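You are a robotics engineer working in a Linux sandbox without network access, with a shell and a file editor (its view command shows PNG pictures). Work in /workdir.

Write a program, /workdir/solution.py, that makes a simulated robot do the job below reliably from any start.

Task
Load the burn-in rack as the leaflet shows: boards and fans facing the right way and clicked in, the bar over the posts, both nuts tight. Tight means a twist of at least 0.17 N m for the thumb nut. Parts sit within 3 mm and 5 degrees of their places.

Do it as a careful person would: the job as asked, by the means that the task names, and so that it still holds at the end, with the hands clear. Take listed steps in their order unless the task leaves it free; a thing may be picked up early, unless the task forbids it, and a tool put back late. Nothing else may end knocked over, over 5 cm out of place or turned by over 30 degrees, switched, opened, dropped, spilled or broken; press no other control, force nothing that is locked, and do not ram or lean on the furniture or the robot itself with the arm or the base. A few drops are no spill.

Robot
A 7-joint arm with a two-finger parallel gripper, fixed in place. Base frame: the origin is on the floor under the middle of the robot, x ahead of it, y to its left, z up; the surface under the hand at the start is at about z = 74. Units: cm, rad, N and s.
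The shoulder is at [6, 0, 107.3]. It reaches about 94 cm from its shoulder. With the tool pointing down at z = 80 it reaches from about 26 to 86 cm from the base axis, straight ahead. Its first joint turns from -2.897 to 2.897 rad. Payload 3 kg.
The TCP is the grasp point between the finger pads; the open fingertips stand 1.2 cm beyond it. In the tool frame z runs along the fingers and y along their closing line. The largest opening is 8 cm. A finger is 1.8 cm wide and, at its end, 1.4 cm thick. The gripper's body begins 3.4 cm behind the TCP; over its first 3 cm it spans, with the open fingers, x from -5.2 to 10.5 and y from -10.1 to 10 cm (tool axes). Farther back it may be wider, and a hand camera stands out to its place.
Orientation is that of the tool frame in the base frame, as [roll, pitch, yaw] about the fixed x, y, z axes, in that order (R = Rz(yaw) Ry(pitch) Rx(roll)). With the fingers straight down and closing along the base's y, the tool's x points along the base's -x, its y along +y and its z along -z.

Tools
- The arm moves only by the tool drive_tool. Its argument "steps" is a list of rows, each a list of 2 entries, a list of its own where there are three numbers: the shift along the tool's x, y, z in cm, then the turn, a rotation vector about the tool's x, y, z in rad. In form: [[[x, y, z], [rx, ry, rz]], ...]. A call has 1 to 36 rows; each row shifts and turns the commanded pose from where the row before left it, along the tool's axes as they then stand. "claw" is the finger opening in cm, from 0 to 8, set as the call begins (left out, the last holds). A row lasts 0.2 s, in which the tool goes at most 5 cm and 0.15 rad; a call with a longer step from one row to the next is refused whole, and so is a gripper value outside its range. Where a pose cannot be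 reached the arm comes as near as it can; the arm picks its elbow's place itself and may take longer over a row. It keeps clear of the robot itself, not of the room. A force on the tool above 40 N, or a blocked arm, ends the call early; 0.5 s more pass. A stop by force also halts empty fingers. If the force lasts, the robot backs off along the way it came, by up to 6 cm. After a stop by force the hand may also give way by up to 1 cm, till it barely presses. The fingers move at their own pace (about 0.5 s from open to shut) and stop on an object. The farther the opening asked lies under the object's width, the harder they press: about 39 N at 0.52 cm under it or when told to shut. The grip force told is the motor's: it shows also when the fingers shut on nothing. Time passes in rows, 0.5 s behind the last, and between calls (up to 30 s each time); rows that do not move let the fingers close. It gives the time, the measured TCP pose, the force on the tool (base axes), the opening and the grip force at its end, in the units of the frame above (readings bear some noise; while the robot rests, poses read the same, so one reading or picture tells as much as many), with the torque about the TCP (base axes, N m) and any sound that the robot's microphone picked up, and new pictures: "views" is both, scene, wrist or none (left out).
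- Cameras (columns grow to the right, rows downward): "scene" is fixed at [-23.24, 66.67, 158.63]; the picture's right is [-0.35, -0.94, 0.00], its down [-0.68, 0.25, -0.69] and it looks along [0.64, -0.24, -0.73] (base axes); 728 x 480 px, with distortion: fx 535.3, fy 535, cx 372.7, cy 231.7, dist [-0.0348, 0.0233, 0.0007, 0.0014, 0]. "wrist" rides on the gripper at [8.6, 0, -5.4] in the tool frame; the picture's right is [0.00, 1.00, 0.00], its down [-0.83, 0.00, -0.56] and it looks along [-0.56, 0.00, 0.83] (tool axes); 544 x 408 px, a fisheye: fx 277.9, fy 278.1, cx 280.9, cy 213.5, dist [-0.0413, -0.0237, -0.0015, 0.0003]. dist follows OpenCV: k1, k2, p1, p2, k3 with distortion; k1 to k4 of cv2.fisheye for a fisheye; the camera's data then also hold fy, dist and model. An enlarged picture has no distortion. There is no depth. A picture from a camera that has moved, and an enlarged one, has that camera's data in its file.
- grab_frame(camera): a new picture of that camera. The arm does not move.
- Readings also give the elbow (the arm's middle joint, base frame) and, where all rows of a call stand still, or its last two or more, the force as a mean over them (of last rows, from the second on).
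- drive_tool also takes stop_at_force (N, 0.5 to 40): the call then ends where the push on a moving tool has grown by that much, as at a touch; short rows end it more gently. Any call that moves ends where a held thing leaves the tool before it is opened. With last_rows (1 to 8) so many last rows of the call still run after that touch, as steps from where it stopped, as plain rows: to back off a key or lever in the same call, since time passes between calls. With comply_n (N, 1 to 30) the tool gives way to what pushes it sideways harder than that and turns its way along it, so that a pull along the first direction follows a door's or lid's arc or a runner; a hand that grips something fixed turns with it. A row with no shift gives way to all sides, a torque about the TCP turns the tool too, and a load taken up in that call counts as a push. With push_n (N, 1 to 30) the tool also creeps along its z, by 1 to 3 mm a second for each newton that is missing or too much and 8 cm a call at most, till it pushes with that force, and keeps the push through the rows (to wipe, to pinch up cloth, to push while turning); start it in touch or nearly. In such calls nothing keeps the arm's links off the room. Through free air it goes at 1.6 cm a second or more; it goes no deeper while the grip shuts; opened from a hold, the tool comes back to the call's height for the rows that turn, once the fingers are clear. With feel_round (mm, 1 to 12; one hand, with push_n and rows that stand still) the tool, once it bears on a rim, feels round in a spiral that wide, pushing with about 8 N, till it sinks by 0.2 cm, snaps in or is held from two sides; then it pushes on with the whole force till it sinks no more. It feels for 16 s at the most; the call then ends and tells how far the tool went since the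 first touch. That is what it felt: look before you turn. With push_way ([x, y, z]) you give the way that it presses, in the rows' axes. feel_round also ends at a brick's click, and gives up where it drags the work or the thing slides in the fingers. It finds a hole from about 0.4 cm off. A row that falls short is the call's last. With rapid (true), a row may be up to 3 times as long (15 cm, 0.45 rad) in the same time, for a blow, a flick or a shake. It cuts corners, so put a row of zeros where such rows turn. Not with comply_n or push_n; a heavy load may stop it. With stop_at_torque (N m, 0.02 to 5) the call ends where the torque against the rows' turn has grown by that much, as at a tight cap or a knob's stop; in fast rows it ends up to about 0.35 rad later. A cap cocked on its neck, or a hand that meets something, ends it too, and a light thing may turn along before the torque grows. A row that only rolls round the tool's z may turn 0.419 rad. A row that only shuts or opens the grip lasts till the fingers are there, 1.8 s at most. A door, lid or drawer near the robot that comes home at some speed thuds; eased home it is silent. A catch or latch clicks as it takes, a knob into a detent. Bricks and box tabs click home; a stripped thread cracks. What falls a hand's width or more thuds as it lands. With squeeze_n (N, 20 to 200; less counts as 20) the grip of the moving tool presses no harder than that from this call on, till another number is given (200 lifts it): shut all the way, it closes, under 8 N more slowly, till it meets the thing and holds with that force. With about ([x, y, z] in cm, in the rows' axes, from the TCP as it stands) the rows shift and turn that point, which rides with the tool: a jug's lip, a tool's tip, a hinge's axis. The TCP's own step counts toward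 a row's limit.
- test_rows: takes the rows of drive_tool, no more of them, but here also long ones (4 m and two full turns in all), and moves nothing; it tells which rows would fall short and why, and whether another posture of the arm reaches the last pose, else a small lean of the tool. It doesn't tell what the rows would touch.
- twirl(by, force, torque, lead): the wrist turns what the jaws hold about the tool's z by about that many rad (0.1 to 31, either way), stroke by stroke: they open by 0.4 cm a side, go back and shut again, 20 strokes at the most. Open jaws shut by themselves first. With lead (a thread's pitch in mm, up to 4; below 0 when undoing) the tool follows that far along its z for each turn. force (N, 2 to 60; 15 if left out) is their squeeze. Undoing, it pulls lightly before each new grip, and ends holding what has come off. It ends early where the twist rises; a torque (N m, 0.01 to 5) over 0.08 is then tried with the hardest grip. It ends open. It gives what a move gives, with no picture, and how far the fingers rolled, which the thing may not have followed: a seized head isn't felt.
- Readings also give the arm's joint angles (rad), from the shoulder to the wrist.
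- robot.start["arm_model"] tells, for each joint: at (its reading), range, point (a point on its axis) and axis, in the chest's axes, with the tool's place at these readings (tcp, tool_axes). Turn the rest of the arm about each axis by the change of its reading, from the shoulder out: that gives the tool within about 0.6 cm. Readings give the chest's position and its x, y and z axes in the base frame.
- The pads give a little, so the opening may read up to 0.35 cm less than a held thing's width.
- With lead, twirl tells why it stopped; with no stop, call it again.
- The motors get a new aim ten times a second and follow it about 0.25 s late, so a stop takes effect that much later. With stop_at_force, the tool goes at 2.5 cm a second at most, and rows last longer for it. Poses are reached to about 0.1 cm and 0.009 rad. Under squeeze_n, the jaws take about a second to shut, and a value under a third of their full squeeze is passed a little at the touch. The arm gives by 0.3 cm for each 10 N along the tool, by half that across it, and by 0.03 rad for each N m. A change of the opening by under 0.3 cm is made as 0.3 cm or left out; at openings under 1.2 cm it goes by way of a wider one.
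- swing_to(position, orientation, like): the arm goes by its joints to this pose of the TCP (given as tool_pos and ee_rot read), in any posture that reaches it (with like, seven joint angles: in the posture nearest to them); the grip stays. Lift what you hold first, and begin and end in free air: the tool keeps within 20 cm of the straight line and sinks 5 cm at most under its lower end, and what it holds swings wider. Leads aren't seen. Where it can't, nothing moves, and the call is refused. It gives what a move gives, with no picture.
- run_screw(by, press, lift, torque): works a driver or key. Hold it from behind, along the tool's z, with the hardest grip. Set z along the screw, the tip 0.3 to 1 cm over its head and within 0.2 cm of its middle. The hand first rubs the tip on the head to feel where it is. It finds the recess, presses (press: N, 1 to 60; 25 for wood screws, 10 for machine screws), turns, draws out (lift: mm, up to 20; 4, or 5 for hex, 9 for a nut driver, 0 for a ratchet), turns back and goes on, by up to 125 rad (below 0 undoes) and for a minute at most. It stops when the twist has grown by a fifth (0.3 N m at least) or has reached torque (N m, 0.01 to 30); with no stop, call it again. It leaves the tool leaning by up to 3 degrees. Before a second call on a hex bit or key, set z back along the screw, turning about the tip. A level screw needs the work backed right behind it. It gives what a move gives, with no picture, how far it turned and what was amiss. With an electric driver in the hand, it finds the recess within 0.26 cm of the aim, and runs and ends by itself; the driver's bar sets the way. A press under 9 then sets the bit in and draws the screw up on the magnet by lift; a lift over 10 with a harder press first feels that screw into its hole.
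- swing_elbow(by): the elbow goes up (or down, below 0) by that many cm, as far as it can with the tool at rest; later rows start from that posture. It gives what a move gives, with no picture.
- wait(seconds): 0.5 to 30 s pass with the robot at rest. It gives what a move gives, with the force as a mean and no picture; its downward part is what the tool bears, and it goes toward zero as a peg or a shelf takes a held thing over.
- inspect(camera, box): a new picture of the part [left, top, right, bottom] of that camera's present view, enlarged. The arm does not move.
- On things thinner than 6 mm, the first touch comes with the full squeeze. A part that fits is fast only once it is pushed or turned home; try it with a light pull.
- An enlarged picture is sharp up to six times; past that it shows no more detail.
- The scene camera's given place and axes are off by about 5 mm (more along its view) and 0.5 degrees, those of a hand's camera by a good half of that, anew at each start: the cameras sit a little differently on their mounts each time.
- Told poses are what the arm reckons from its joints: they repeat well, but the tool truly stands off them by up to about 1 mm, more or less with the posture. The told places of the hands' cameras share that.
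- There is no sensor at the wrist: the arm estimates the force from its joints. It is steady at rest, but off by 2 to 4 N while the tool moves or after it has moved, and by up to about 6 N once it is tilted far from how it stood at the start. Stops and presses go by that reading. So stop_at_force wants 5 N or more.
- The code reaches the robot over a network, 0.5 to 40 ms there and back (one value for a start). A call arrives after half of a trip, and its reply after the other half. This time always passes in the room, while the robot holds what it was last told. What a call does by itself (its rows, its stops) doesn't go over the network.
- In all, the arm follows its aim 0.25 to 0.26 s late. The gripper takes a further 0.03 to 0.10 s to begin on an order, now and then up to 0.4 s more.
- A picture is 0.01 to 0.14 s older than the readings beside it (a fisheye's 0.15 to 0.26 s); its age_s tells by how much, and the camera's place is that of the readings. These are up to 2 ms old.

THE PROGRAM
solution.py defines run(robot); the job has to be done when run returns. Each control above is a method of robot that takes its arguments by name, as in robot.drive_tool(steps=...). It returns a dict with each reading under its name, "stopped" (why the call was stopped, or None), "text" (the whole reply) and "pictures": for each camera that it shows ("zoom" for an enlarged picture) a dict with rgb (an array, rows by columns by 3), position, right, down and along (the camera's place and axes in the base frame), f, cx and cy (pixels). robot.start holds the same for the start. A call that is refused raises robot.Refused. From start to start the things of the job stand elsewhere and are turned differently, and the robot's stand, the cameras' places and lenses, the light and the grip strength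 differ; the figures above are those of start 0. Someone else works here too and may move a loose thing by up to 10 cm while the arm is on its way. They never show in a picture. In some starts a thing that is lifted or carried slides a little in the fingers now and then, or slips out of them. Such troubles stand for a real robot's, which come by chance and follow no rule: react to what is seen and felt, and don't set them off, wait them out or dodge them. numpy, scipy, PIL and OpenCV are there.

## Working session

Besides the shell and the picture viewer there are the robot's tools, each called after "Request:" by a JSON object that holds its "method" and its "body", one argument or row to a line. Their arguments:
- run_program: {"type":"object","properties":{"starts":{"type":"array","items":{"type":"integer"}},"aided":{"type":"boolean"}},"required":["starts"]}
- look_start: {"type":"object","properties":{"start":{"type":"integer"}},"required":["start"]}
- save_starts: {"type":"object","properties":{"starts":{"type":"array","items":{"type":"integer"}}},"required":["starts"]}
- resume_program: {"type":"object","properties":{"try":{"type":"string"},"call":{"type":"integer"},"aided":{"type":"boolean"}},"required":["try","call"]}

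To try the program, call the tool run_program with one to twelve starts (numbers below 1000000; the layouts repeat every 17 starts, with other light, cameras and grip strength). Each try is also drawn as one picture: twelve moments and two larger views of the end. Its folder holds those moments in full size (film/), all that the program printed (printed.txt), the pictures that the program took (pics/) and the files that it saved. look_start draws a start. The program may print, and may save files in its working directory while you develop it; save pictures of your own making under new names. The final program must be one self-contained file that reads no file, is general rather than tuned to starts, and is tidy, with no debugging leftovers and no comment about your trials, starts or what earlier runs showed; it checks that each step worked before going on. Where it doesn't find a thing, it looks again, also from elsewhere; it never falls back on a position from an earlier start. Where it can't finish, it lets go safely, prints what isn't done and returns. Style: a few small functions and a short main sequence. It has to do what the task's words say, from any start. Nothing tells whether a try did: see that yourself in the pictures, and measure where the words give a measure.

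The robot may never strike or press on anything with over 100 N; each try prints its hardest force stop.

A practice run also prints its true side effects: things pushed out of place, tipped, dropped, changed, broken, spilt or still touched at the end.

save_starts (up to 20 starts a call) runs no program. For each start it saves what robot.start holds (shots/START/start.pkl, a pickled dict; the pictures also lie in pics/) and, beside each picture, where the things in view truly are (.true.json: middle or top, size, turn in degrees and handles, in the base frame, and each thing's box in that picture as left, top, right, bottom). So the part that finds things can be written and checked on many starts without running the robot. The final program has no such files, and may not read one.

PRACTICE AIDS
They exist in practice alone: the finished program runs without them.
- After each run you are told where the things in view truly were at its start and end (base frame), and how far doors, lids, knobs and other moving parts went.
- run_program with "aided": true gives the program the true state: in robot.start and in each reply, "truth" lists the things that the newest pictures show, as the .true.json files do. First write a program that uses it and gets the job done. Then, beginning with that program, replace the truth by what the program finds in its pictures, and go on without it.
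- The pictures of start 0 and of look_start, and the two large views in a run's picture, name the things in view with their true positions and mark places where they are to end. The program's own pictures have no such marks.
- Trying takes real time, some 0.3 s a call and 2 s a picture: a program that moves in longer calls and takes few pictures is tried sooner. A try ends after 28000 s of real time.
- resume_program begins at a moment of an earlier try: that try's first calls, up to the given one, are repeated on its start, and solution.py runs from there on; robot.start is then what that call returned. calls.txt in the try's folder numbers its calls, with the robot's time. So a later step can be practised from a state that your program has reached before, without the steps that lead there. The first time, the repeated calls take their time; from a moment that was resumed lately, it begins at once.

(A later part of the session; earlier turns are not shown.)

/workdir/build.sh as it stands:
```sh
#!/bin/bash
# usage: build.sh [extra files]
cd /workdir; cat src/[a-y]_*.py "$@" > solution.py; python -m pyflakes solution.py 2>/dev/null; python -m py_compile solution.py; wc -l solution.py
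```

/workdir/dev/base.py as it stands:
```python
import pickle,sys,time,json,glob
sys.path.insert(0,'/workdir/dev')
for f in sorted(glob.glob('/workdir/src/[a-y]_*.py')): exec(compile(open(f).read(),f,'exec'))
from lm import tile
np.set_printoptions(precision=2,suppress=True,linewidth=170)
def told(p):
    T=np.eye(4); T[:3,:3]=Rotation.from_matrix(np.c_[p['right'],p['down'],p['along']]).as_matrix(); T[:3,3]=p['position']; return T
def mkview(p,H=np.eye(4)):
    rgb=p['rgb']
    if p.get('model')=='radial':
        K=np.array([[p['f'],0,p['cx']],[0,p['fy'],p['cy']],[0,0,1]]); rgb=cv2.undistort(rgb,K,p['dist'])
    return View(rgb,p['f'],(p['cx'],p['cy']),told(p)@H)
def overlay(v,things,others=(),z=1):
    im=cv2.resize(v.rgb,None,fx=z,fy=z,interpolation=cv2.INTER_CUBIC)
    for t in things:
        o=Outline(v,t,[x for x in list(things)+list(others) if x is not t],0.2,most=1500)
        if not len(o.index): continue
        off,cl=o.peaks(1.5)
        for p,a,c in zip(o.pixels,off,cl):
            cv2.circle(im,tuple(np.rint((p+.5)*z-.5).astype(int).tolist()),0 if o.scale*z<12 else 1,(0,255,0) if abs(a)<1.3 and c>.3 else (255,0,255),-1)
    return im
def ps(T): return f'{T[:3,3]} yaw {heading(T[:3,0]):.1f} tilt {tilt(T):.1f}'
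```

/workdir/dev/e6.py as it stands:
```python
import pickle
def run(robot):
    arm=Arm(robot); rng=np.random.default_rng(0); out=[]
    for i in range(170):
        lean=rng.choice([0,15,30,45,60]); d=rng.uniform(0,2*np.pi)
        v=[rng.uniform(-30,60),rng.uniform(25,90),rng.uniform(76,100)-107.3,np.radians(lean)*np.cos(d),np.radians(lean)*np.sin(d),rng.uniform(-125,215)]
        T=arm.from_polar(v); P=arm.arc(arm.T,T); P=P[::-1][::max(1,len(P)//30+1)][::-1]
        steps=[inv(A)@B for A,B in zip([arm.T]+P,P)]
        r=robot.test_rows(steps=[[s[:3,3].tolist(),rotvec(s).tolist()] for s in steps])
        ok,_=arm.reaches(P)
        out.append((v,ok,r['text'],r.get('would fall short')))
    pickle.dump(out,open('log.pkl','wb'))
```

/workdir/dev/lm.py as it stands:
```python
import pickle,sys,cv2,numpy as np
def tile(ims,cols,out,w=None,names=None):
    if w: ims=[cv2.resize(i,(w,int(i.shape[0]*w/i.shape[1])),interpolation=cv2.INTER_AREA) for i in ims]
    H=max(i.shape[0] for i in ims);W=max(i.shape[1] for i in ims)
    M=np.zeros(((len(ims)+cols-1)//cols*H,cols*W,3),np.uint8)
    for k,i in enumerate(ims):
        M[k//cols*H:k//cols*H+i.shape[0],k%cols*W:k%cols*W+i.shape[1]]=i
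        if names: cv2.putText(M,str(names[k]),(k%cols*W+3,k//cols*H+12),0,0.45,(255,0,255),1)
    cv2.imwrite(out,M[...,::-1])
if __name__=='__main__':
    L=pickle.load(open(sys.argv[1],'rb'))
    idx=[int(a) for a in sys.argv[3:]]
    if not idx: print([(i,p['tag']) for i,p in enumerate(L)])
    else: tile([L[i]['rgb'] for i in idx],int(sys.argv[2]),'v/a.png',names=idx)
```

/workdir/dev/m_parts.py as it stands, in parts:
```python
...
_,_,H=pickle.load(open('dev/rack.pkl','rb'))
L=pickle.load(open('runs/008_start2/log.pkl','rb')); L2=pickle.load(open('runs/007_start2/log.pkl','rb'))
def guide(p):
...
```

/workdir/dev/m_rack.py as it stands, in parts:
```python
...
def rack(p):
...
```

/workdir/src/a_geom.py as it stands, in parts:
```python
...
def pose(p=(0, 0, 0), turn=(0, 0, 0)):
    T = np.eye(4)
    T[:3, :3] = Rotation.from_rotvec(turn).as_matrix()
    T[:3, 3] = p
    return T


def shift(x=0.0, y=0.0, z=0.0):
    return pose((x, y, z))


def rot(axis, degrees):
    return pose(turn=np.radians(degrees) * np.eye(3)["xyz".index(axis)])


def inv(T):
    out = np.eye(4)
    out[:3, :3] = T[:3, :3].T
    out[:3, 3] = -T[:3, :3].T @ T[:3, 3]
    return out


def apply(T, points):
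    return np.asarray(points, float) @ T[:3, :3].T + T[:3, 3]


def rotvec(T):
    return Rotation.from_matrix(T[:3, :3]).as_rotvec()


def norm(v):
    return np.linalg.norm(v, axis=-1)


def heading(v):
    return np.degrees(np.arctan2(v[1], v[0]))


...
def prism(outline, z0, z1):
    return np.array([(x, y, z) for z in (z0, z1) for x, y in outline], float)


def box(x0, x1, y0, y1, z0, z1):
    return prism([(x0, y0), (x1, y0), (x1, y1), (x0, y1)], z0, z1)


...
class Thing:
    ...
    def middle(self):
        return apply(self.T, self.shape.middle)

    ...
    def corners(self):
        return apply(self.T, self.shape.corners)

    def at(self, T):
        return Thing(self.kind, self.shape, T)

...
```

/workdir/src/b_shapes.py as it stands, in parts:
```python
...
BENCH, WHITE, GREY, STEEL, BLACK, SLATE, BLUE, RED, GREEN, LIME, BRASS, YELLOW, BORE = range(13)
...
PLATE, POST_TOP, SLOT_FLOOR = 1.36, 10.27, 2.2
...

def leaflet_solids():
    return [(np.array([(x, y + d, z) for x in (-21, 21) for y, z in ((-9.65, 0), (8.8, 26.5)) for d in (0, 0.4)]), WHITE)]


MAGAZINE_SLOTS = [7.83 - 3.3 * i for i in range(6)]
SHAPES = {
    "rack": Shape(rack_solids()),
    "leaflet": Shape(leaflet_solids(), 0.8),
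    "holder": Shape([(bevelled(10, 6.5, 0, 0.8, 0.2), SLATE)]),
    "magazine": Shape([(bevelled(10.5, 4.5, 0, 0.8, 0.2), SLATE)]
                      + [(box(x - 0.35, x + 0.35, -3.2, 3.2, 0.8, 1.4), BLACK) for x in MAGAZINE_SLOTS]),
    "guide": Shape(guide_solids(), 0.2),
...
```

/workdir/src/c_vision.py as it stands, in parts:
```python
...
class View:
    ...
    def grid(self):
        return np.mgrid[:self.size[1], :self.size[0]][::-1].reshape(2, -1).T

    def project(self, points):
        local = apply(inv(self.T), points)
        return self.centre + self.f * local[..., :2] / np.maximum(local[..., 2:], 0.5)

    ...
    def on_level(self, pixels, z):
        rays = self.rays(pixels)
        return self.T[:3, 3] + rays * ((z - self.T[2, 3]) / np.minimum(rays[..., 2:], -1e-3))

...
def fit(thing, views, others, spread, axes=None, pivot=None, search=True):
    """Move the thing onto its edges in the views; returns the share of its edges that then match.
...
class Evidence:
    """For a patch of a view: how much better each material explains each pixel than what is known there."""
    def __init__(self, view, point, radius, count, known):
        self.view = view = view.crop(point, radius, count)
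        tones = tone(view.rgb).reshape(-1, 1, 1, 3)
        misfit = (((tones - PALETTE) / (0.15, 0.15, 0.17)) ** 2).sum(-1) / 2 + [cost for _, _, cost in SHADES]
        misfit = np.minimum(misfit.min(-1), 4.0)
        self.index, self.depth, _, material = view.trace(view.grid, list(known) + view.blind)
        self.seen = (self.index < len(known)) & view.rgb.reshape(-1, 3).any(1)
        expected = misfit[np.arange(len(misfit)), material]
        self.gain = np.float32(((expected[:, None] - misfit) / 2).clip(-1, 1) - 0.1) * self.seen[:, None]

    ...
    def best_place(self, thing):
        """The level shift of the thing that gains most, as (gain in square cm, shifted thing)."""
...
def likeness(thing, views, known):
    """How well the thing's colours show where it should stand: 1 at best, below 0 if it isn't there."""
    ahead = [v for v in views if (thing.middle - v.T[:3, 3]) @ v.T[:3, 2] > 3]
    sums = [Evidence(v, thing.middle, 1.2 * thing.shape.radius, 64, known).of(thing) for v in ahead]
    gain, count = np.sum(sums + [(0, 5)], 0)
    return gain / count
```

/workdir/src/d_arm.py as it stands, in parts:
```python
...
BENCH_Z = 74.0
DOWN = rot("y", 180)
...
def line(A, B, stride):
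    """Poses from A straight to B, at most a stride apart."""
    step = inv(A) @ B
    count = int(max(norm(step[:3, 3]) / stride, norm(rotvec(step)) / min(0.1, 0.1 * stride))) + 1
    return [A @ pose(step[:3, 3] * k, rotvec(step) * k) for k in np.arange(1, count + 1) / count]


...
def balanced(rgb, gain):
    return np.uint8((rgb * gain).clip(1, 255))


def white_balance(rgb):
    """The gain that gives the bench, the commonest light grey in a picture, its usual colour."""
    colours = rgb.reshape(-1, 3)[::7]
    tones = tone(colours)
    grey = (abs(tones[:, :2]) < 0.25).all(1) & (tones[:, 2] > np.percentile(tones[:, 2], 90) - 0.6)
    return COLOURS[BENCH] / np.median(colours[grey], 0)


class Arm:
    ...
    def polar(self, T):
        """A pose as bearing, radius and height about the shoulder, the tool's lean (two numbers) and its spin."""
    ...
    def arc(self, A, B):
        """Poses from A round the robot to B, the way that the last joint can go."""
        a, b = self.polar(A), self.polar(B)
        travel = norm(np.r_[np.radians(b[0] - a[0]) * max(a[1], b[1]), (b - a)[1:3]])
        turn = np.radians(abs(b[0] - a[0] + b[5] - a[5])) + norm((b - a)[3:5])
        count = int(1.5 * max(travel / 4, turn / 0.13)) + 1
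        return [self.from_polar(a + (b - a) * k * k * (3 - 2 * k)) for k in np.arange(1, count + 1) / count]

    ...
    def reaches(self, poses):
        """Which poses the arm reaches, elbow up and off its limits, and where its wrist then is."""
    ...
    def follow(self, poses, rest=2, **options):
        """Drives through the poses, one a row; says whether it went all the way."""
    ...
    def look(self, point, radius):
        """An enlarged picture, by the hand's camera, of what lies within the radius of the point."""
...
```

```bash
cd /workdir && cat > src/e_world.py <<'E'


# ------------------------------------------------------------------ what is on the bench

UP = np.eye(4)
ON_FACE, ON_SIDE = [rot("x", 90), rot("x", -90)], [rot("y", 90), rot("y", -90)]
RESTS = {"guide": [UP] + ON_FACE, "board": [UP] + ON_SIDE, "fan": [UP] + ON_FACE + ON_SIDE, "bar": [UP] + ON_FACE,
         "sleeve": [UP, ON_FACE[0]], "nut": [UP, rot("x", 180), ON_FACE[0]]}
MARKS = {"rack": [BLUE], "leaflet": [WHITE], "holder": [SLATE], "magazine": [GREEN, BLACK], "guide": [RED],
         "board": [GREEN, BLACK], "fan": [BLACK], "sleeve": [WHITE], "bar": [BLACK], "nut": [BRASS]}
FLOORS = {"rack": PLATE, "holder": 0.8, "magazine": 0.8}
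ROUND = ("sleeve", "nut")


def stood(thing, known):
    """The thing, raised or lowered onto the bench or the plate under it."""
    floor = 0.0
    for other in known if thing.kind in RESTS else []:
        local = apply(inv(other.T), thing.middle)
        if other.kind in FLOORS and ((local > other.shape.low) & (local < other.shape.high))[:2].all():
            floor = FLOORS[other.kind]
    return thing.at(shift(z=BENCH_Z + floor - thing.corners[:, 2].min()) @ thing.T)


def attitudes(kind):
    """The ways that a thing of this kind may stand or lie, with its middle at the origin."""
    shape = SHAPES[kind]
    step = 10 if shape.radius > 8 else 20
    return [rot("z", yaw) @ rest @ pose(-shape.middle) for rest in RESTS.get(kind, [UP])
            for yaw in range(0, 1 if kind in ROUND and abs(rest[2, 2]) > 0.5 else 360, step)]


def patches(kind, view, point, radius, known, count):
    """Pixels of the view amid the clearest unexplained patches in the colours of this kind."""
    evidence = Evidence(view, point, radius + SHAPES[kind].radius, 220, known)
    small = evidence.view
    gain = np.maximum(evidence.gain[:, MARKS[kind]].max(1), 0).reshape(220, 220)
    size = 0.4 * SHAPES[kind].radius * small.f / norm(point - view.T[:3, 3])
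    score = (cv2.GaussianBlur(gain, (0, 0), 0.7 * size) - cv2.GaussianBlur(gain, (0, 0), 2 * size)).ravel()
    places = small.on_level(small.grid, BENCH_Z + 1)
    score[norm((places - point)[:, :2]) > radius] = 0
    found = []
    while len(found) < count and score.max() > 0.01:
        best = score.argmax()
        found.append(view.project(places[best]))
        score[norm(small.grid - small.grid[best]) < 2.5 * size] = 0
    return found


def rate(thing, views, known):
    """Fits the thing to the views; near 1 where both its edges and its colours show, near 0 where it isn't."""
    size = thing.shape.radius
    share = fit(thing, views, known, [0.2 + 0.06 * size] * 2 + [0.15, 0.5, 0.5, 4])
    return (share + likeness(thing, views, known)) / 2


def search(kind, views, point, radius, known, count=3):
    """The likeliest thing of this kind within the radius of the point, with its rating."""
    shape, guesses = SHAPES[kind], []
    for view in views:
        for pixel in patches(kind, view, point, radius, known, count):
            evidence = Evidence(view, view.on_level(pixel, BENCH_Z + shape.middle[2]), 1.7 * shape.radius, 72, known)
            places = []
            for attitude in attitudes(kind):
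                thing = stood(Thing(kind, shape, pose(view.on_level(pixel, BENCH_Z)) @ attitude), known)
                thing.T = pose(view.on_level(pixel, thing.middle[2])) @ attitude
                places.append(evidence.best_place(thing))
            places.sort(key=lambda place: -place[0])
            guesses += [stood(evidence.best_place(stood(thing, known))[1], known) for _, thing in places[:3]]
    guesses.sort(key=lambda thing: -likeness(thing, views, known))
    rated = [(rate(thing, views, known), thing) for guess in guesses[:4] for thing in look_alikes(guess)]
    return max(rated, key=lambda pair: pair[0], default=(0.0, None))


def look_alikes(thing):
    """The thing, and the poses that its outline hardly tells from it."""
    axes = {"rack": "z", "guide": "z", "fan": "z", "magazine": "z"}.get(thing.kind, "")
    about = pose(thing.shape.middle)
    return [thing] + [thing.at(thing.T @ about @ rot(axis, 180) @ inv(about)) for axis in axes]
E
cat > dev/t4.py <<'E'
exec(open('/workdir/dev/base.py').read())
R=pickle.load(open('dev/racks.pkl','rb')); ims=[]; out={}
for s in range(17):
    d=pickle.load(open(f'shots/{s}/start.pkl','rb')); v=mkview(d['pictures']['scene']); g=white_balance(v.rgb); v.rgb=balanced(v.rgb,g)
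    t0=time.time()
    sc,th=search('rack',[v],np.array([45,20,74.]),60,[],5)
    t1=time.time()
    s2,lf=search('leaflet',[v],apply(th.T,(0,30,0)),25,[th],2)
    print(s,g,round(sc,2),ps(th.T),round(norm(th.T[:3,3]-R[s][:3,3]),1),round(t1-t0,1),'|',round(s2,2),ps(inv(th.T)@lf.T) if lf else None,round(time.time()-t1,1))
    ims.append(overlay(v,[th]+([lf] if lf else []))); out[s]=th.T
tile(ims[:9],3,'v/a.png'); pickle.dump(out,open('dev/racks2.pkl','wb'))
E
python dev/t4.py; grep -h -A12 leaflet shots/*/pics/*.true.json | head -c 1500
```

```text
0 [0.89 0.91 0.97] 0.61 [45.41 51.11 74.  ] yaw -44.8 tilt 0.1 0.0 2.9 | 0.0 None 0.4
1 [1.02 0.98 1.01] 0.51 [40.08 46.56 73.99] yaw -45.1 tilt 0.3 0.0 3.2 | 0.11 [-5.18 65.46  0.  ] yaw 151.6 tilt 0.2 1.1
2 [0.91 0.86 0.84] 0.64 [42.25 39.69 74.04] yaw -45.0 tilt 0.4 0.0 3.3 | 0.0 None 0.5
3 [0.86 0.89 0.94] 0.37 [78.1  73.06 74.  ] yaw -45.2 tilt 0.0 8.8 4.6 | 0.0 None 0.5
4 [0.93 0.94 0.97] 0.57 [45.03 37.31 74.06] yaw -44.6 tilt 0.4 0.1 3.1 | 0.14 [17.06 34.74 -0.26] yaw 149.7 tilt 0.4 0.8
5 [0.97 0.97 1.04] 0.61 [47.54 46.63 73.98] yaw -44.9 tilt 0.1 0.0 2.8 | 0.06 [12.25 79.01  0.06] yaw 123.8 tilt 0.0 0.9
6 [1.   1.01 1.08] 0.59 [36.22 36.3  74.06] yaw -45.3 tilt 0.4 0.1 2.9 | 0.04 [-7.03 17.15 -0.06] yaw -120.6 tilt 0.3 0.9
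7 [0.97 0.93 0.92] 0.61 [43.72 42.59 73.97] yaw -44.6 tilt 0.2 0.0 4.0 | 0.06 [-145.52  269.36    0.89] yaw -75.2 tilt 0.2 0.9
8 [1.08 1.01 0.98] 0.63 [63.95 -8.53 74.07] yaw -90.5 tilt 0.7 0.1 2.9 | 0.12 [-0.66 55.46 -0.34] yaw 136.4 tilt 0.6 1.1
9 [0.93 0.91 0.95] 0.55 [40.49 41.   74.03] yaw -44.9 tilt 0.1 0.0 2.7 | 0.11 [-72.46  79.32  -0.25] yaw -71.6 tilt 0.2 0.8
10 [1.02 0.99 1.01] 0.6 [43.57 29.27 73.94] yaw -44.6 tilt 0.4 0.1 3.4 | 0.01 [-40.42 146.33   0.37] yaw -145.4 tilt 0.4 0.7
11 [0.96 0.98 1.03] 0.57 [48.35 34.08 73.94] yaw -45.3 tilt 0.3 0.1 3.1 | 0.08 [-29.7  138.55   0.35] yaw 165.6 tilt 0.3 0.7
12 [0.96 0.92 0.95] 0.6 [66.26  4.26 74.  ] yaw -90.3 tilt 0.3 0.0 3.0 | 0.18 [-10.14  49.    -0.19] yaw -179.4 tilt 0.3 0.8
13 [0.96 0.94 0.99] 0.61 [53.83 41.03 74.04] yaw -44.6 tilt 0.3 0.1 3.0 | 0.25 [ 7.61 45.6  -0.12] yaw 175.0 tilt 0.5 1.0
14 [0.88 0.86 0.89] 0.63 [50.99 43.97 73.94] yaw -45.0 tilt 0.5 0.1 3.0 | 0.0 None 0.4
15 [1.11 1.08 1.14] 0.55 [47.81 46.6  73.93] yaw -45.1 tilt 0.5 0.1 2.9 | 0.09 [-11.06  46.28   0.09] yaw 148.1 tilt 0.5 0.7
16 [0.84 0.87 0.91] 0.6 [44.4  50.54 74.  ] yaw -45.1 tilt 0.1 0.0 3.3 | 0.0 None 0.4
{"time_s": 0.0, "things": [{"name": "card guide", "centre": [54.1, 4.6, 76.1], "size": [19.0, 1.2, 4.2], "yaw": 126.0, "tilt": 0, "foot_top_z": [74.0, 78.2], "box": [360, 313, 382, 419]}, {"name": "spacer sleeve", "centre": [50.1, 23.0, 78.2], "size": [1.4, 1.4, 6.9], "yaw": -50.0, "tilt": 0, "foot_top_z": [74.8, 81.7], "box": [416, 272, 425, 295]}, {"name": "card guide", "centre": [69.7, 35.4, 76.1], "size": [19.0, 1.2, 4.2], "yaw": -67.0, "tilt": 0, "foot_top_z": [74.0, 78.2], "box": [519, 266, 548, 357]}, {"name": "spacer sleeve", "centre": [59.8, 11.5, 78.2], "size": [1.4, 1.4, 6.9], "yaw": -50.0, "tilt": 0, "foot_top_z":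 [74.8, 81.7], "box": [414, 344, 424, 365]}, {"name": "hold-down bar", "centre": [29.4, 30.1, 76.8], "size": [27.6, 1.6, 5.6], "yaw": -54.0, "tilt": 0, "foot_top_z": [74.0, 79.6], "box": [359, 173, 384, 270]}, {"name": "burn-in board", "centre": [10.6, 47.5, 79.4], "size": [1.4, 5.8, 9.2], "yaw": -102.0, "tilt": 4, "foot_top_z": [74.7, 84.0], "box": [357, 107, 375, 144]}, {"name": "burn-in board", "centre": [11.2, 50.7, 79.4], "size": [1.4, 5.8, 9.2], "yaw": -102.0, "tilt": 4, "foot_top_z": [74.7, 84.0], "box": [368, 101, 386, 139]}, {"name": "burn-in board", "centre": [11.9, 54.0, 79.4], "size": [1.4, 5.8, 9.2], "yaw": -102.0, "tilt": 4, "foot_top_z": [74.7, 84.0], "box": [379, 96, 396, 134]}, {"name": "burn-in board", "centre": [12.6, 57.2, 79.4], "size": [1.4, 5.8, 9.2], "yaw": -102.0, "tilt": 4, "foot_top_z": [74.7, 84.0], "box": [390, 95, 407, 129]},
```

```bash
cd /workdir && python - <<'E'
exec(open('/workdir/dev/base.py').read())
for s in range(17):
    for c in ('scene','wrist'):
        for t in json.load(open(f'/workdir/shots/{s}/pics/000_{c}.true.json'))['things']:
            if t['name']=='leaflet': print(s,c,t)
L=pickle.load(open('runs/008_start2/log.pkl','rb'))
print([(i,p['tag']) for i,p in enumerate(L)])
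d=pickle.load(open(f'shots/3/start.pkl','rb')); v=mkview(d['pictures']['scene']); v.rgb=balanced(v.rgb,white_balance(v.rgb))
print(patches('rack',v,np.array([45,20,74.]),60,[],8))
E
```

```text
3 scene {'name': 'leaflet', 'centre': [46.9, 64.4, 87.3], 'size': [42.0, 19.3, 26.5], 'yaw': -28.0, 'tilt': 0, 'foot_top_z': [74.0, 100.5], 'box': [450, 32, 635, 256]}
3 wrist {'name': 'leaflet', 'centre': [46.9, 64.4, 87.3], 'size': [42.0, 19.3, 26.5], 'yaw': -28.0, 'tilt': 0, 'foot_top_z': [74.0, 100.5], 'box': [324, 50, 556, 377]}
[(0, 'holder'), (1, 'fan'), (2, 'sleeve'), (3, 'nut'), (4, 'holder'), (5, 'fan'), (6, 'sleeve'), (7, 'nut'), (8, 'holder'), (9, 'fan'), (10, 'sleeve'), (11, 'nut'), (12, 'holder'), (13, 'fan'), (14, 'sleeve'), (15, 'nut'), (16, 'guide'), (17, 'guidez'), (18, 'guide'), (19, 'guidez'), (20, 'guide'), (21, 'guidez'), (22, 'guide'), (23, 'guidez'), (24, 'bar'), (25, 'barz'), (26, 'barz'), (27, 'barz'), (28, 'bar'), (29, 'barz'), (30, 'barz'), (31, 'barz'), (32, 'bar'), (33, 'barz'), (34, 'barz'), (35, 'barz'), (36, 'board'), (37, 'mag'), (38, 'board'), (39, 'mag'), (40, 'board'), (41, 'mag'), (42, 'board'), (43, 'mag'), (44, 'board'), (45, 'mag'), (46, 'board'), (47, 'mag'), (48, 'board'), (49, 'mag'), (50, 'boardb'), (51, 'mag'), (52, 'boardb'), (53, 'mag'), (54, 'boardb'), (55, 'mag'), (56, 'boardb'), (57, 'mag'), (58, 'boardb'), (59, 'mag'), (60, 'leaf'), (61, 'leaf'), (62, 'leaf'), (63, 'leaf')]
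[array([673.9 , 287.65]), array([433.26, 254.69]), array([423.37, 175.57]), array([631.04, 218.43])]
```

View /workdir/shots/6/pics/000_scene.png

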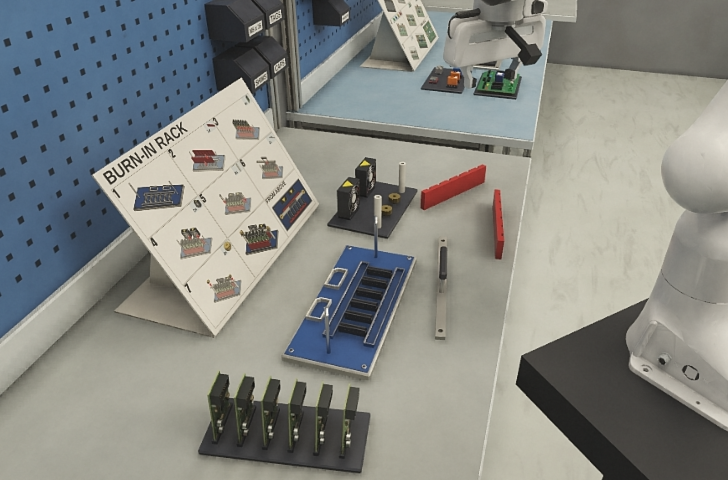

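```bash
cd /workdir && cat > dev/t5.py <<'E'
exec(open('/workdir/dev/base.py').read())
L=pickle.load(open('runs/008_start2/log.pkl','rb')); P,T,H=pickle.load(open('dev/rack.pkl','rb'))
V=[mkview(p,H) for p in L[60:64]]
g=white_balance(L[0]['rgb'])
for v in V: v.rgb=balanced(v.rgb,g)
lf=Thing('leaflet',SHAPES['leaflet'],T@shift(-6.7,27.9)@rot('z',-20))
print(fit(lf,V,[],[1,1,.3,1,.3,2]),ps(inv(T)@lf.T),rotvec(inv(rot('z',heading(lf.T[:3,0])))@lf.T))
a,b=np.mgrid[34:-2:-.05,-23:23:.05]; d=np.array([0,18.45,26.5]); d/=norm(d)
X=apply(lf.T,np.array([0,-9.65,0])+a[...,None]*d+b[...,None]*np.array([1,0,0]))
O=[cv2.remap(v.rgb,*np.float32(v.project(X)).transpose(2,0,1),cv2.INTER_LINEAR) for v in V]
tile([overlay(v,[lf]) for v in V],4,'v/a.png'); tile(O,2,'v/b.png',w=920)
E
python dev/t5.py
```

```text
0.5263888888888889 [-7.45 25.49 -0.31] yaw -19.7 tilt 0.2 [ 0.  0. -0.]
```

View /workdir/v/b.png

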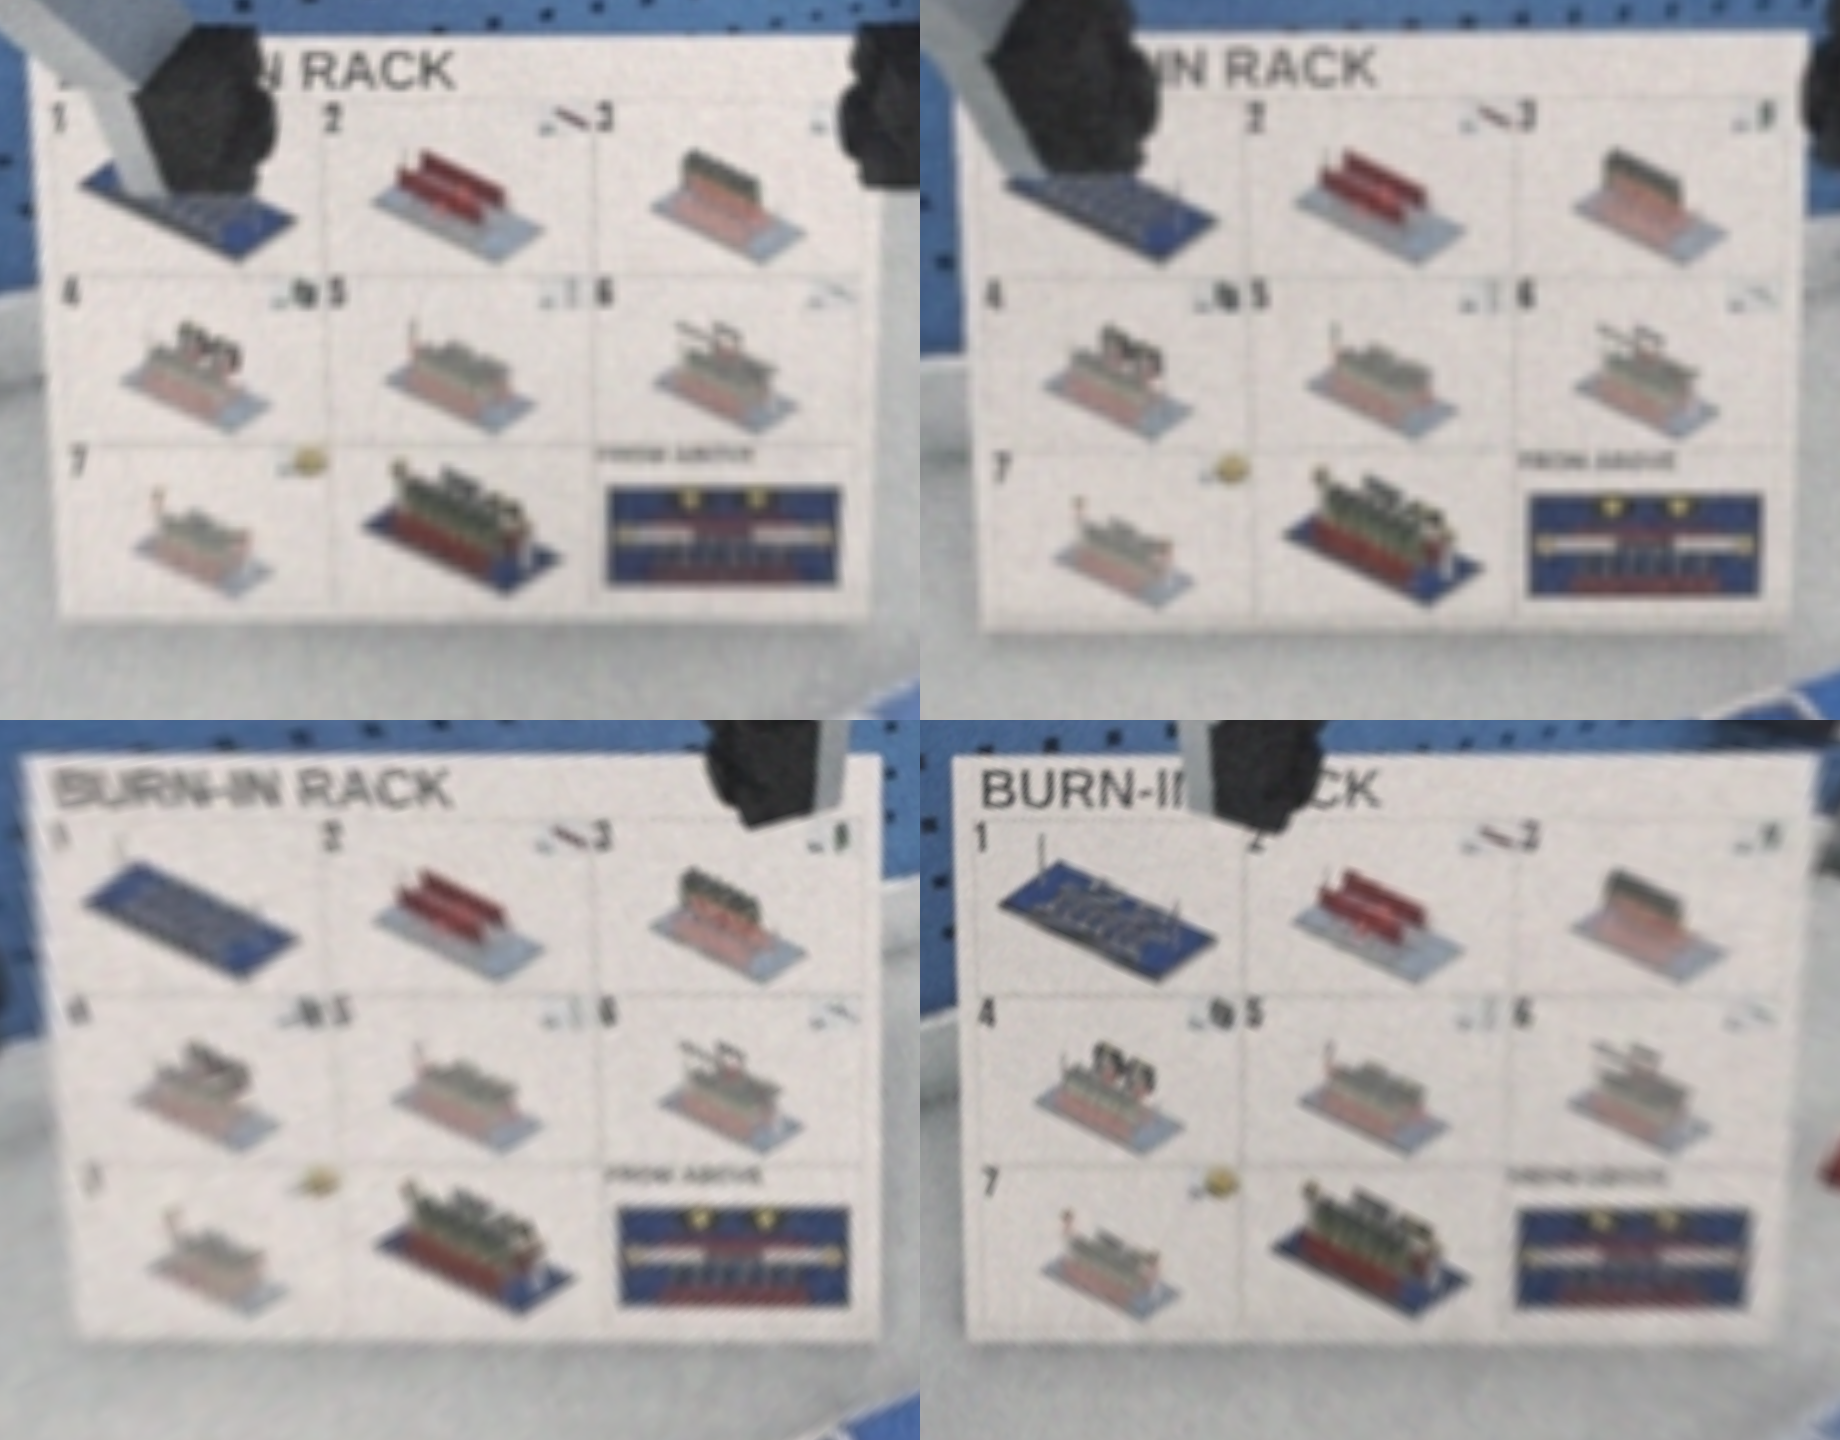

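```bash
cd /workdir && python - <<'E'
s=open('src/b_shapes.py').read()
a=s.index('def leaflet_solids'); b=s.index('MAGAZINE_SLOTS =')
s=s[:a]+'''def leaflet_solids():
    """A leaning sheet with its darkest pictures."""
    lean = shift(y=-9.65) @ rot("x", 63)
    solids = [(box(-21, 21, 0, 29.7, -0.3, 0), WHITE), (box(7.3, 19.3, 1.9, 7.1, 0, 0.01), BLUE),
              (prism([(-18.4, 22.2), (-10.9, 18.5), (-7.9, 20.6), (-15.5, 24.4)], 0, 0.01), BLUE),
              (prism([(-3, 21.9), (1.2, 20.4), (2.3, 22.3), (-1.9, 24)], 0, 0.01), RED),
              (prism([(-5.2, 5.1), (2.2, 1.4), (5.2, 3.5), (2.5, 6), (-2.5, 7.8)], 0, 0.01), SLATE)]
    return [(apply(lean, points), material) for points, material in solids]


'''+s[b:]
open('src/b_shapes.py','w').write(s)
s=open('dev/t5.py').read()
s=s.replace("d=np.array([0,18.45,26.5])","d=np.array([0,np.cos(np.radians(63)),np.sin(np.radians(63))])").replace("tile(O,2,'v/b.png',w=920)","tile([O[3],cv2.resize(overlay(V[3],[lf]),(720,720))],2,'v/b.png')")
open('dev/t5.py','w').write(s)
E
python dev/t5.py
```

```text
0.7989179440937781 [-6.38 28.06  0.49] yaw -20.0 tilt 0.3 [-0. -0. -0.]
```

View /workdir/v/b.png

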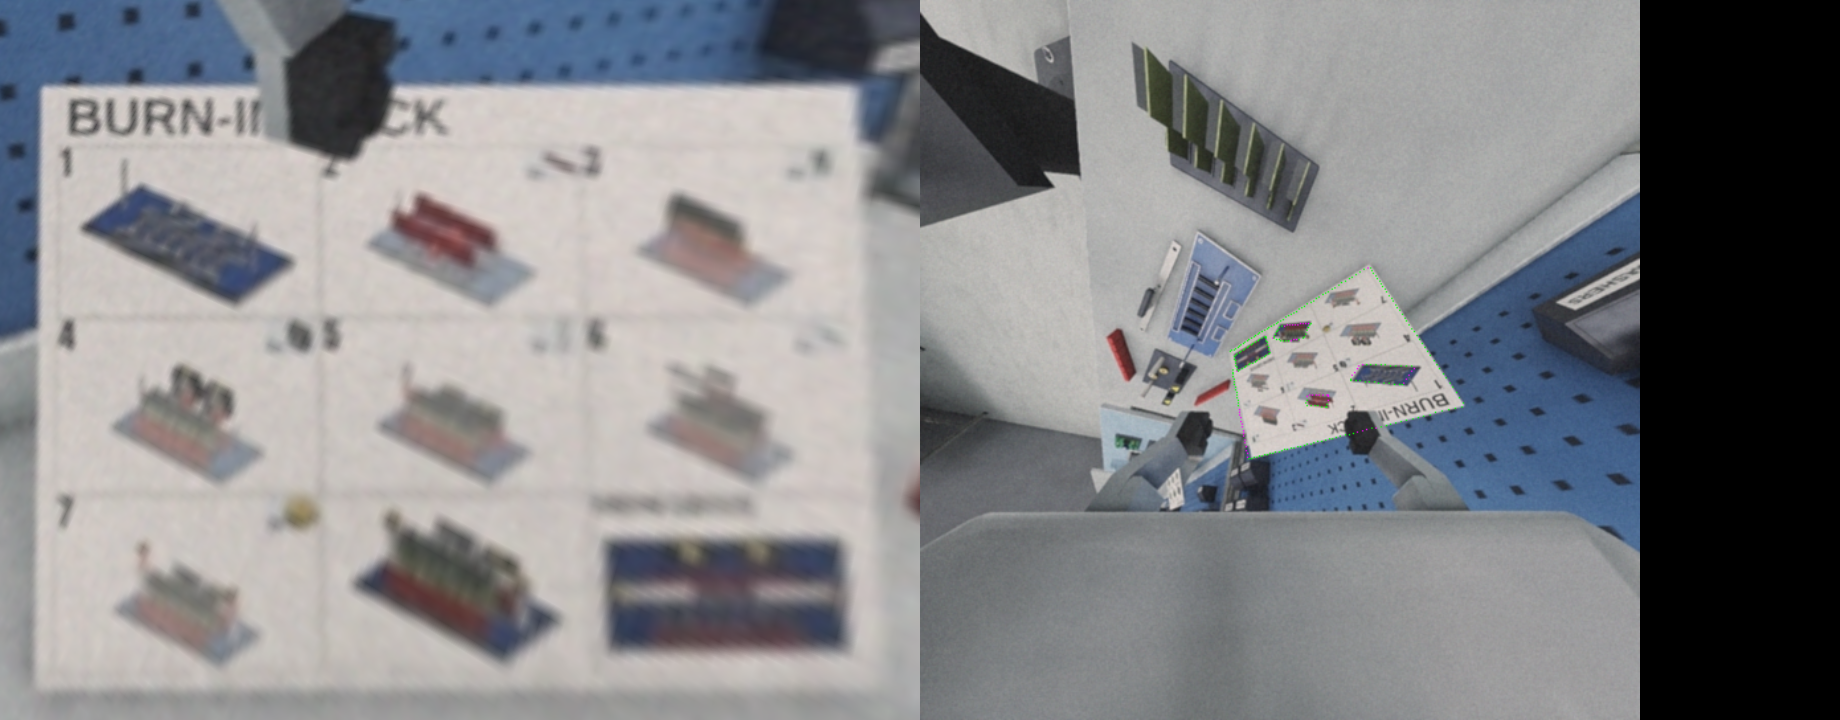

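```bash
cd /workdir && python - <<'E'
s=open('src/b_shapes.py').read()
s=s.replace('lean = shift(y=-9.65) @ rot("x", 63)','lean = shift(y=-9.6, z=0.14) @ rot("x", 63)').replace("box(7.3, 19.3, 1.9, 7.1, 0, 0.01)","box(7.7, 19.9, 1.9, 7.3, 0, 0.01)")
s=s.replace("[(-18.4, 22.2), (-10.9, 18.5), (-7.9, 20.6), (-15.5, 24.4)]","[(-18.6, 22.7), (-10.9, 18.9), (-7.9, 21), (-15.5, 24.9)]").replace("[(-3, 21.9), (1.2, 20.4), (2.3, 22.3), (-1.9, 24)]","[(-3, 23), (1, 20.8), (2.3, 22.4), (-1.7, 24.5)]").replace("[(-5.2, 5.1), (2.2, 1.4), (5.2, 3.5), (2.5, 6), (-2.5, 7.8)]","[(-4.9, 5), (2.7, 1.2), (5.4, 3.3), (3, 6), (-2.7, 8.2)]")
open('src/b_shapes.py','w').write(s)
s=open('src/c_vision.py').read()
s=s.replace("expected = misfit[np.arange(len(misfit)), material]","expected = np.minimum(misfit[np.arange(len(misfit)), material], 2.5)").replace("clip(-1, 1) - 0.1) * self.seen","clip(-1, 1) - 0.05) * self.seen")
open('src/c_vision.py','w').write(s)
s=open('src/e_world.py').read()
a=s.index('def search('); b=s.index('def look_alikes')
s=s[:a]+'''def guess(kind, view, pixel, known):
    """The poses near this pixel in which a thing of this kind explains the view's colours best."""
    shape, places = SHAPES[kind], []
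    evidence = Evidence(view, view.on_level(pixel, BENCH_Z + shape.middle[2]), 1.7 * shape.radius, 72, known)
    for attitude in attitudes(kind):
        thing = stood(Thing(kind, shape, pose(view.on_level(pixel, BENCH_Z)) @ attitude), known)
        thing.T = pose(view.on_level(pixel, thing.middle[2])) @ attitude
        places.append(evidence.best_place(thing))
    places.sort(key=lambda place: -place[0])
    return [stood(evidence.best_place(stood(thing, known))[1], known) for _, thing in places[:3]]


def search(kind, views, point, radius, known, count=3):
    """The likeliest thing of this kind within the radius of the point, with its rating."""
    guesses = []
    for view in views:
        pixels = [view.project(point)] if kind == "leaflet" else patches(kind, view, point, radius, known, count)
        guesses += [thing for pixel in pixels for thing in guess(kind, view, pixel, known)]
    guesses.sort(key=lambda thing: -likeness(thing, views, known))
    distinct = []
    for thing in guesses:
        if sum(norm(thing.middle - other.middle) < thing.shape.radius for other in distinct) < 2:
            distinct.append(thing)
    rated = [(rate(thing, views, known), thing) for first in distinct[:2 * count] for thing in look_alikes(first)]
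    return max(rated, key=lambda pair: pair[0], default=(0.0, None))


'''+s[b:]
s=s.replace('"leaflet": [WHITE], ','')
open('src/e_world.py','w').write(s)
E
sed -i 's/apply(th.T,(0,30,0))/apply(th.T,(0,27,12))/; s/np.array(\[45,20,74.\]),60/np.array([35,15,74.]),55/' dev/t4.py; python dev/t4.py
```

```text
0 [0.89 0.91 0.97] -0.3 [33.02 77.8  73.99] yaw -170.7 tilt 0.0 29.4 3.4 | 0.19 [-2.88 -3.08 -0.02] yaw -131.8 tilt 0.1 0.4
1 [1.02 0.98 1.01] -0.31 [59.14 15.33 74.04] yaw 45.6 tilt 0.1 36.6 3.9 | 0.08 [-29.86 -12.27  -0.06] yaw 89.5 tilt 0.2 0.4
2 [0.91 0.86 0.84] 0.47 [42.25 39.69 74.03] yaw -45.0 tilt 0.4 0.0 3.9 | 0.0 [213.68   9.43  -1.62] yaw -75.0 tilt 0.4 0.3
3 [0.86 0.89 0.94] 0.42 [36.38 37.92 73.99] yaw -45.1 tilt 0.3 55.9 3.2 | -0.12 [-79.9  -19.1   -0.41] yaw -74.7 tilt 0.3 0.3
4 [0.93 0.94 0.97] -0.38 [12.82 22.56 74.01] yaw -58.8 tilt 0.0 35.5 2.0 | 0.23 [-24.78  -3.6   -0.01] yaw 14.3 tilt 0.1 0.3
5 [0.97 0.97 1.04] -0.04 [ 63.18 114.63  74.03] yaw -18.5 tilt 0.0 69.8 2.9 | 0.3 [ 29.39 -34.41  -0.05] yaw 158.3 tilt 0.1 0.4
6 [1.   1.01 1.08] -0.32 [-7.55 37.13 74.03] yaw -96.3 tilt 0.1 43.8 2.7 | 0.0 [ 12.72 -14.16  -0.06] yaw 16.3 tilt 0.1 0.4
7 [0.97 0.93 0.92] 0.46 [43.72 42.59 73.97] yaw -44.6 tilt 0.2 0.0 4.2 | 0.24 [-2.88 42.18  0.07] yaw -179.7 tilt 0.4 0.4
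8 [1.08 1.01 0.98] 0.47 [63.94 -8.55 74.09] yaw -90.4 tilt 0.7 0.1 4.0 | 0.11 [-132.47   22.47   -1.69] yaw 168.0 tilt 0.7 0.3
9 [0.93 0.91 0.95] 0.06 [ 94.16 101.89  74.01] yaw 77.6 tilt 0.0 81.2 3.4 | 0.0 [153.76 105.96   0.07] yaw 22.4 tilt 0.0 0.3
10 [1.02 0.99 1.01] 0.41 [43.58 29.26 73.93] yaw -44.6 tilt 0.5 0.1 3.5 | 0.16 [ 2.12 21.49  0.06] yaw 179.5 tilt 0.5 0.4
11 [0.96 0.98 1.03] -0.33 [78.21 17.98 74.02] yaw 60.9 tilt 0.0 33.9 3.1 | 0.06 [-27.9   -7.    -0.03] yaw 51.6 tilt 0.0 0.4
12 [0.96 0.92 0.95] 0.43 [66.26  4.28 74.  ] yaw -90.1 tilt 0.2 0.0 3.3 | 0.11 [-8.44 25.41 -0.06] yaw 149.1 tilt 0.2 0.3
13 [0.96 0.94 0.99] -0.28 [84.23 30.43 74.03] yaw 78.3 tilt 0.0 32.2 3.2 | 0.11 [ 4.32 14.6  -0.03] yaw 53.3 tilt 0.1 0.5
14 [0.88 0.86 0.89] -0.21 [ 84.79 101.53  73.98] yaw 154.6 tilt 0.1 66.8 3.4 | 0.31 [-15.42  31.57  -0.02] yaw -22.6 tilt 0.1 0.3
15 [1.11 1.08 1.14] 0.25 [102.66  79.54  73.95] yaw 136.9 tilt 0.4 64.0 3.4 | -0.11 [-39.31  44.12   0.42] yaw 157.3 tilt 0.5 0.3
16 [0.84 0.87 0.91] -0.27 [119.66  69.97  74.03] yaw -58.2 tilt 0.0 77.7 3.2 | 0.36 [-23.37 -31.47  -0.03] yaw -170.5 tilt 0.2 0.4
```

```bash
cd /workdir && python - <<'E'
import pickle,numpy as np
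exec(open('dev/base.py').read())
R=pickle.load(open('dev/racks.pkl','rb')); R[3]=shift(36.38,37.92,74)@rot('z',-45.1); pickle.dump(R,open('dev/racks.pkl','wb'))
tab={}
for s in range(17):
    d=pickle.load(open(f'shots/{s}/start.pkl','rb'))
    tab[tuple(np.round(d['pictures']['scene']['position'],1).tolist())]=(round(R[s][0,3],1),round(R[s][1,3],1),round(heading(R[s][:3,0])))
open('dev/e7.py','w').write('import pickle\nTAB='+repr({k:tuple(map(float,v)) for k,v in tab.items()})+'''
def run(robot):
    arm=Arm(robot); p=robot.start['pictures']['scene']['position']
    x,y,yaw=TAB[min(TAB,key=lambda k:norm(np.array(k)-p))]; rack=shift(x,y,74)@rot('z',yaw); L=[]; truth={}
    raw=robot.inspect
    class R:
        def __getattr__(s,n): return getattr(robot,n)
        def inspect(s,**k):
            r=raw(**k); s.last=r; return r
    arm.robot=rr=R()
    def shot(point,dist,pitch,away,radius,tag):
        C=[]
        for yw in range(0,360,30):
            T=rot('z',yw)@DOWN@rot('y',pitch); a=(T@arm.mount@rot('x',8))[:3,2]
            T[:3,3]=point-dist*a-(T@arm.mount)[:3,3]
            C.append(T)
        ok,_=arm.reaches(C)
        C=[T for T,o in zip(C,ok) if o and (away is None or abs((arm.polar(T)[5]-away+180)%360-180)>70)]
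        if not C: return None
        T=min(C,key=lambda T:abs(arm.polar(T)[5]-arm.polar(arm.T)[5]))
        arm.follow(arm.arc(arm.T,T)); arm.follow([],2)
        v=arm.look(point,radius)
        L.append(dict(rr.last['pictures']['zoom'],tag=tag,T=arm.T,truth=rr.last.get('truth')))
        return arm.polar(T)[5]
    arm.follow(line(arm.T,shift(z=6)@arm.T,4))
    for k,(sx,sy) in enumerate([(-25,2),(2,-3),(31,0)]):
        point=apply(rack,(sx,sy,0))
        s=shot(point,42,26,None,40,f'top{k}')
        shot(point,48,0,s,40,f'obl{k}')
    pickle.dump((L,robot.start['truth'],arm.mount),open('log.pkl','wb'))
''')
E
./build.sh dev/e7.py
```

```text
759 solution.py
```

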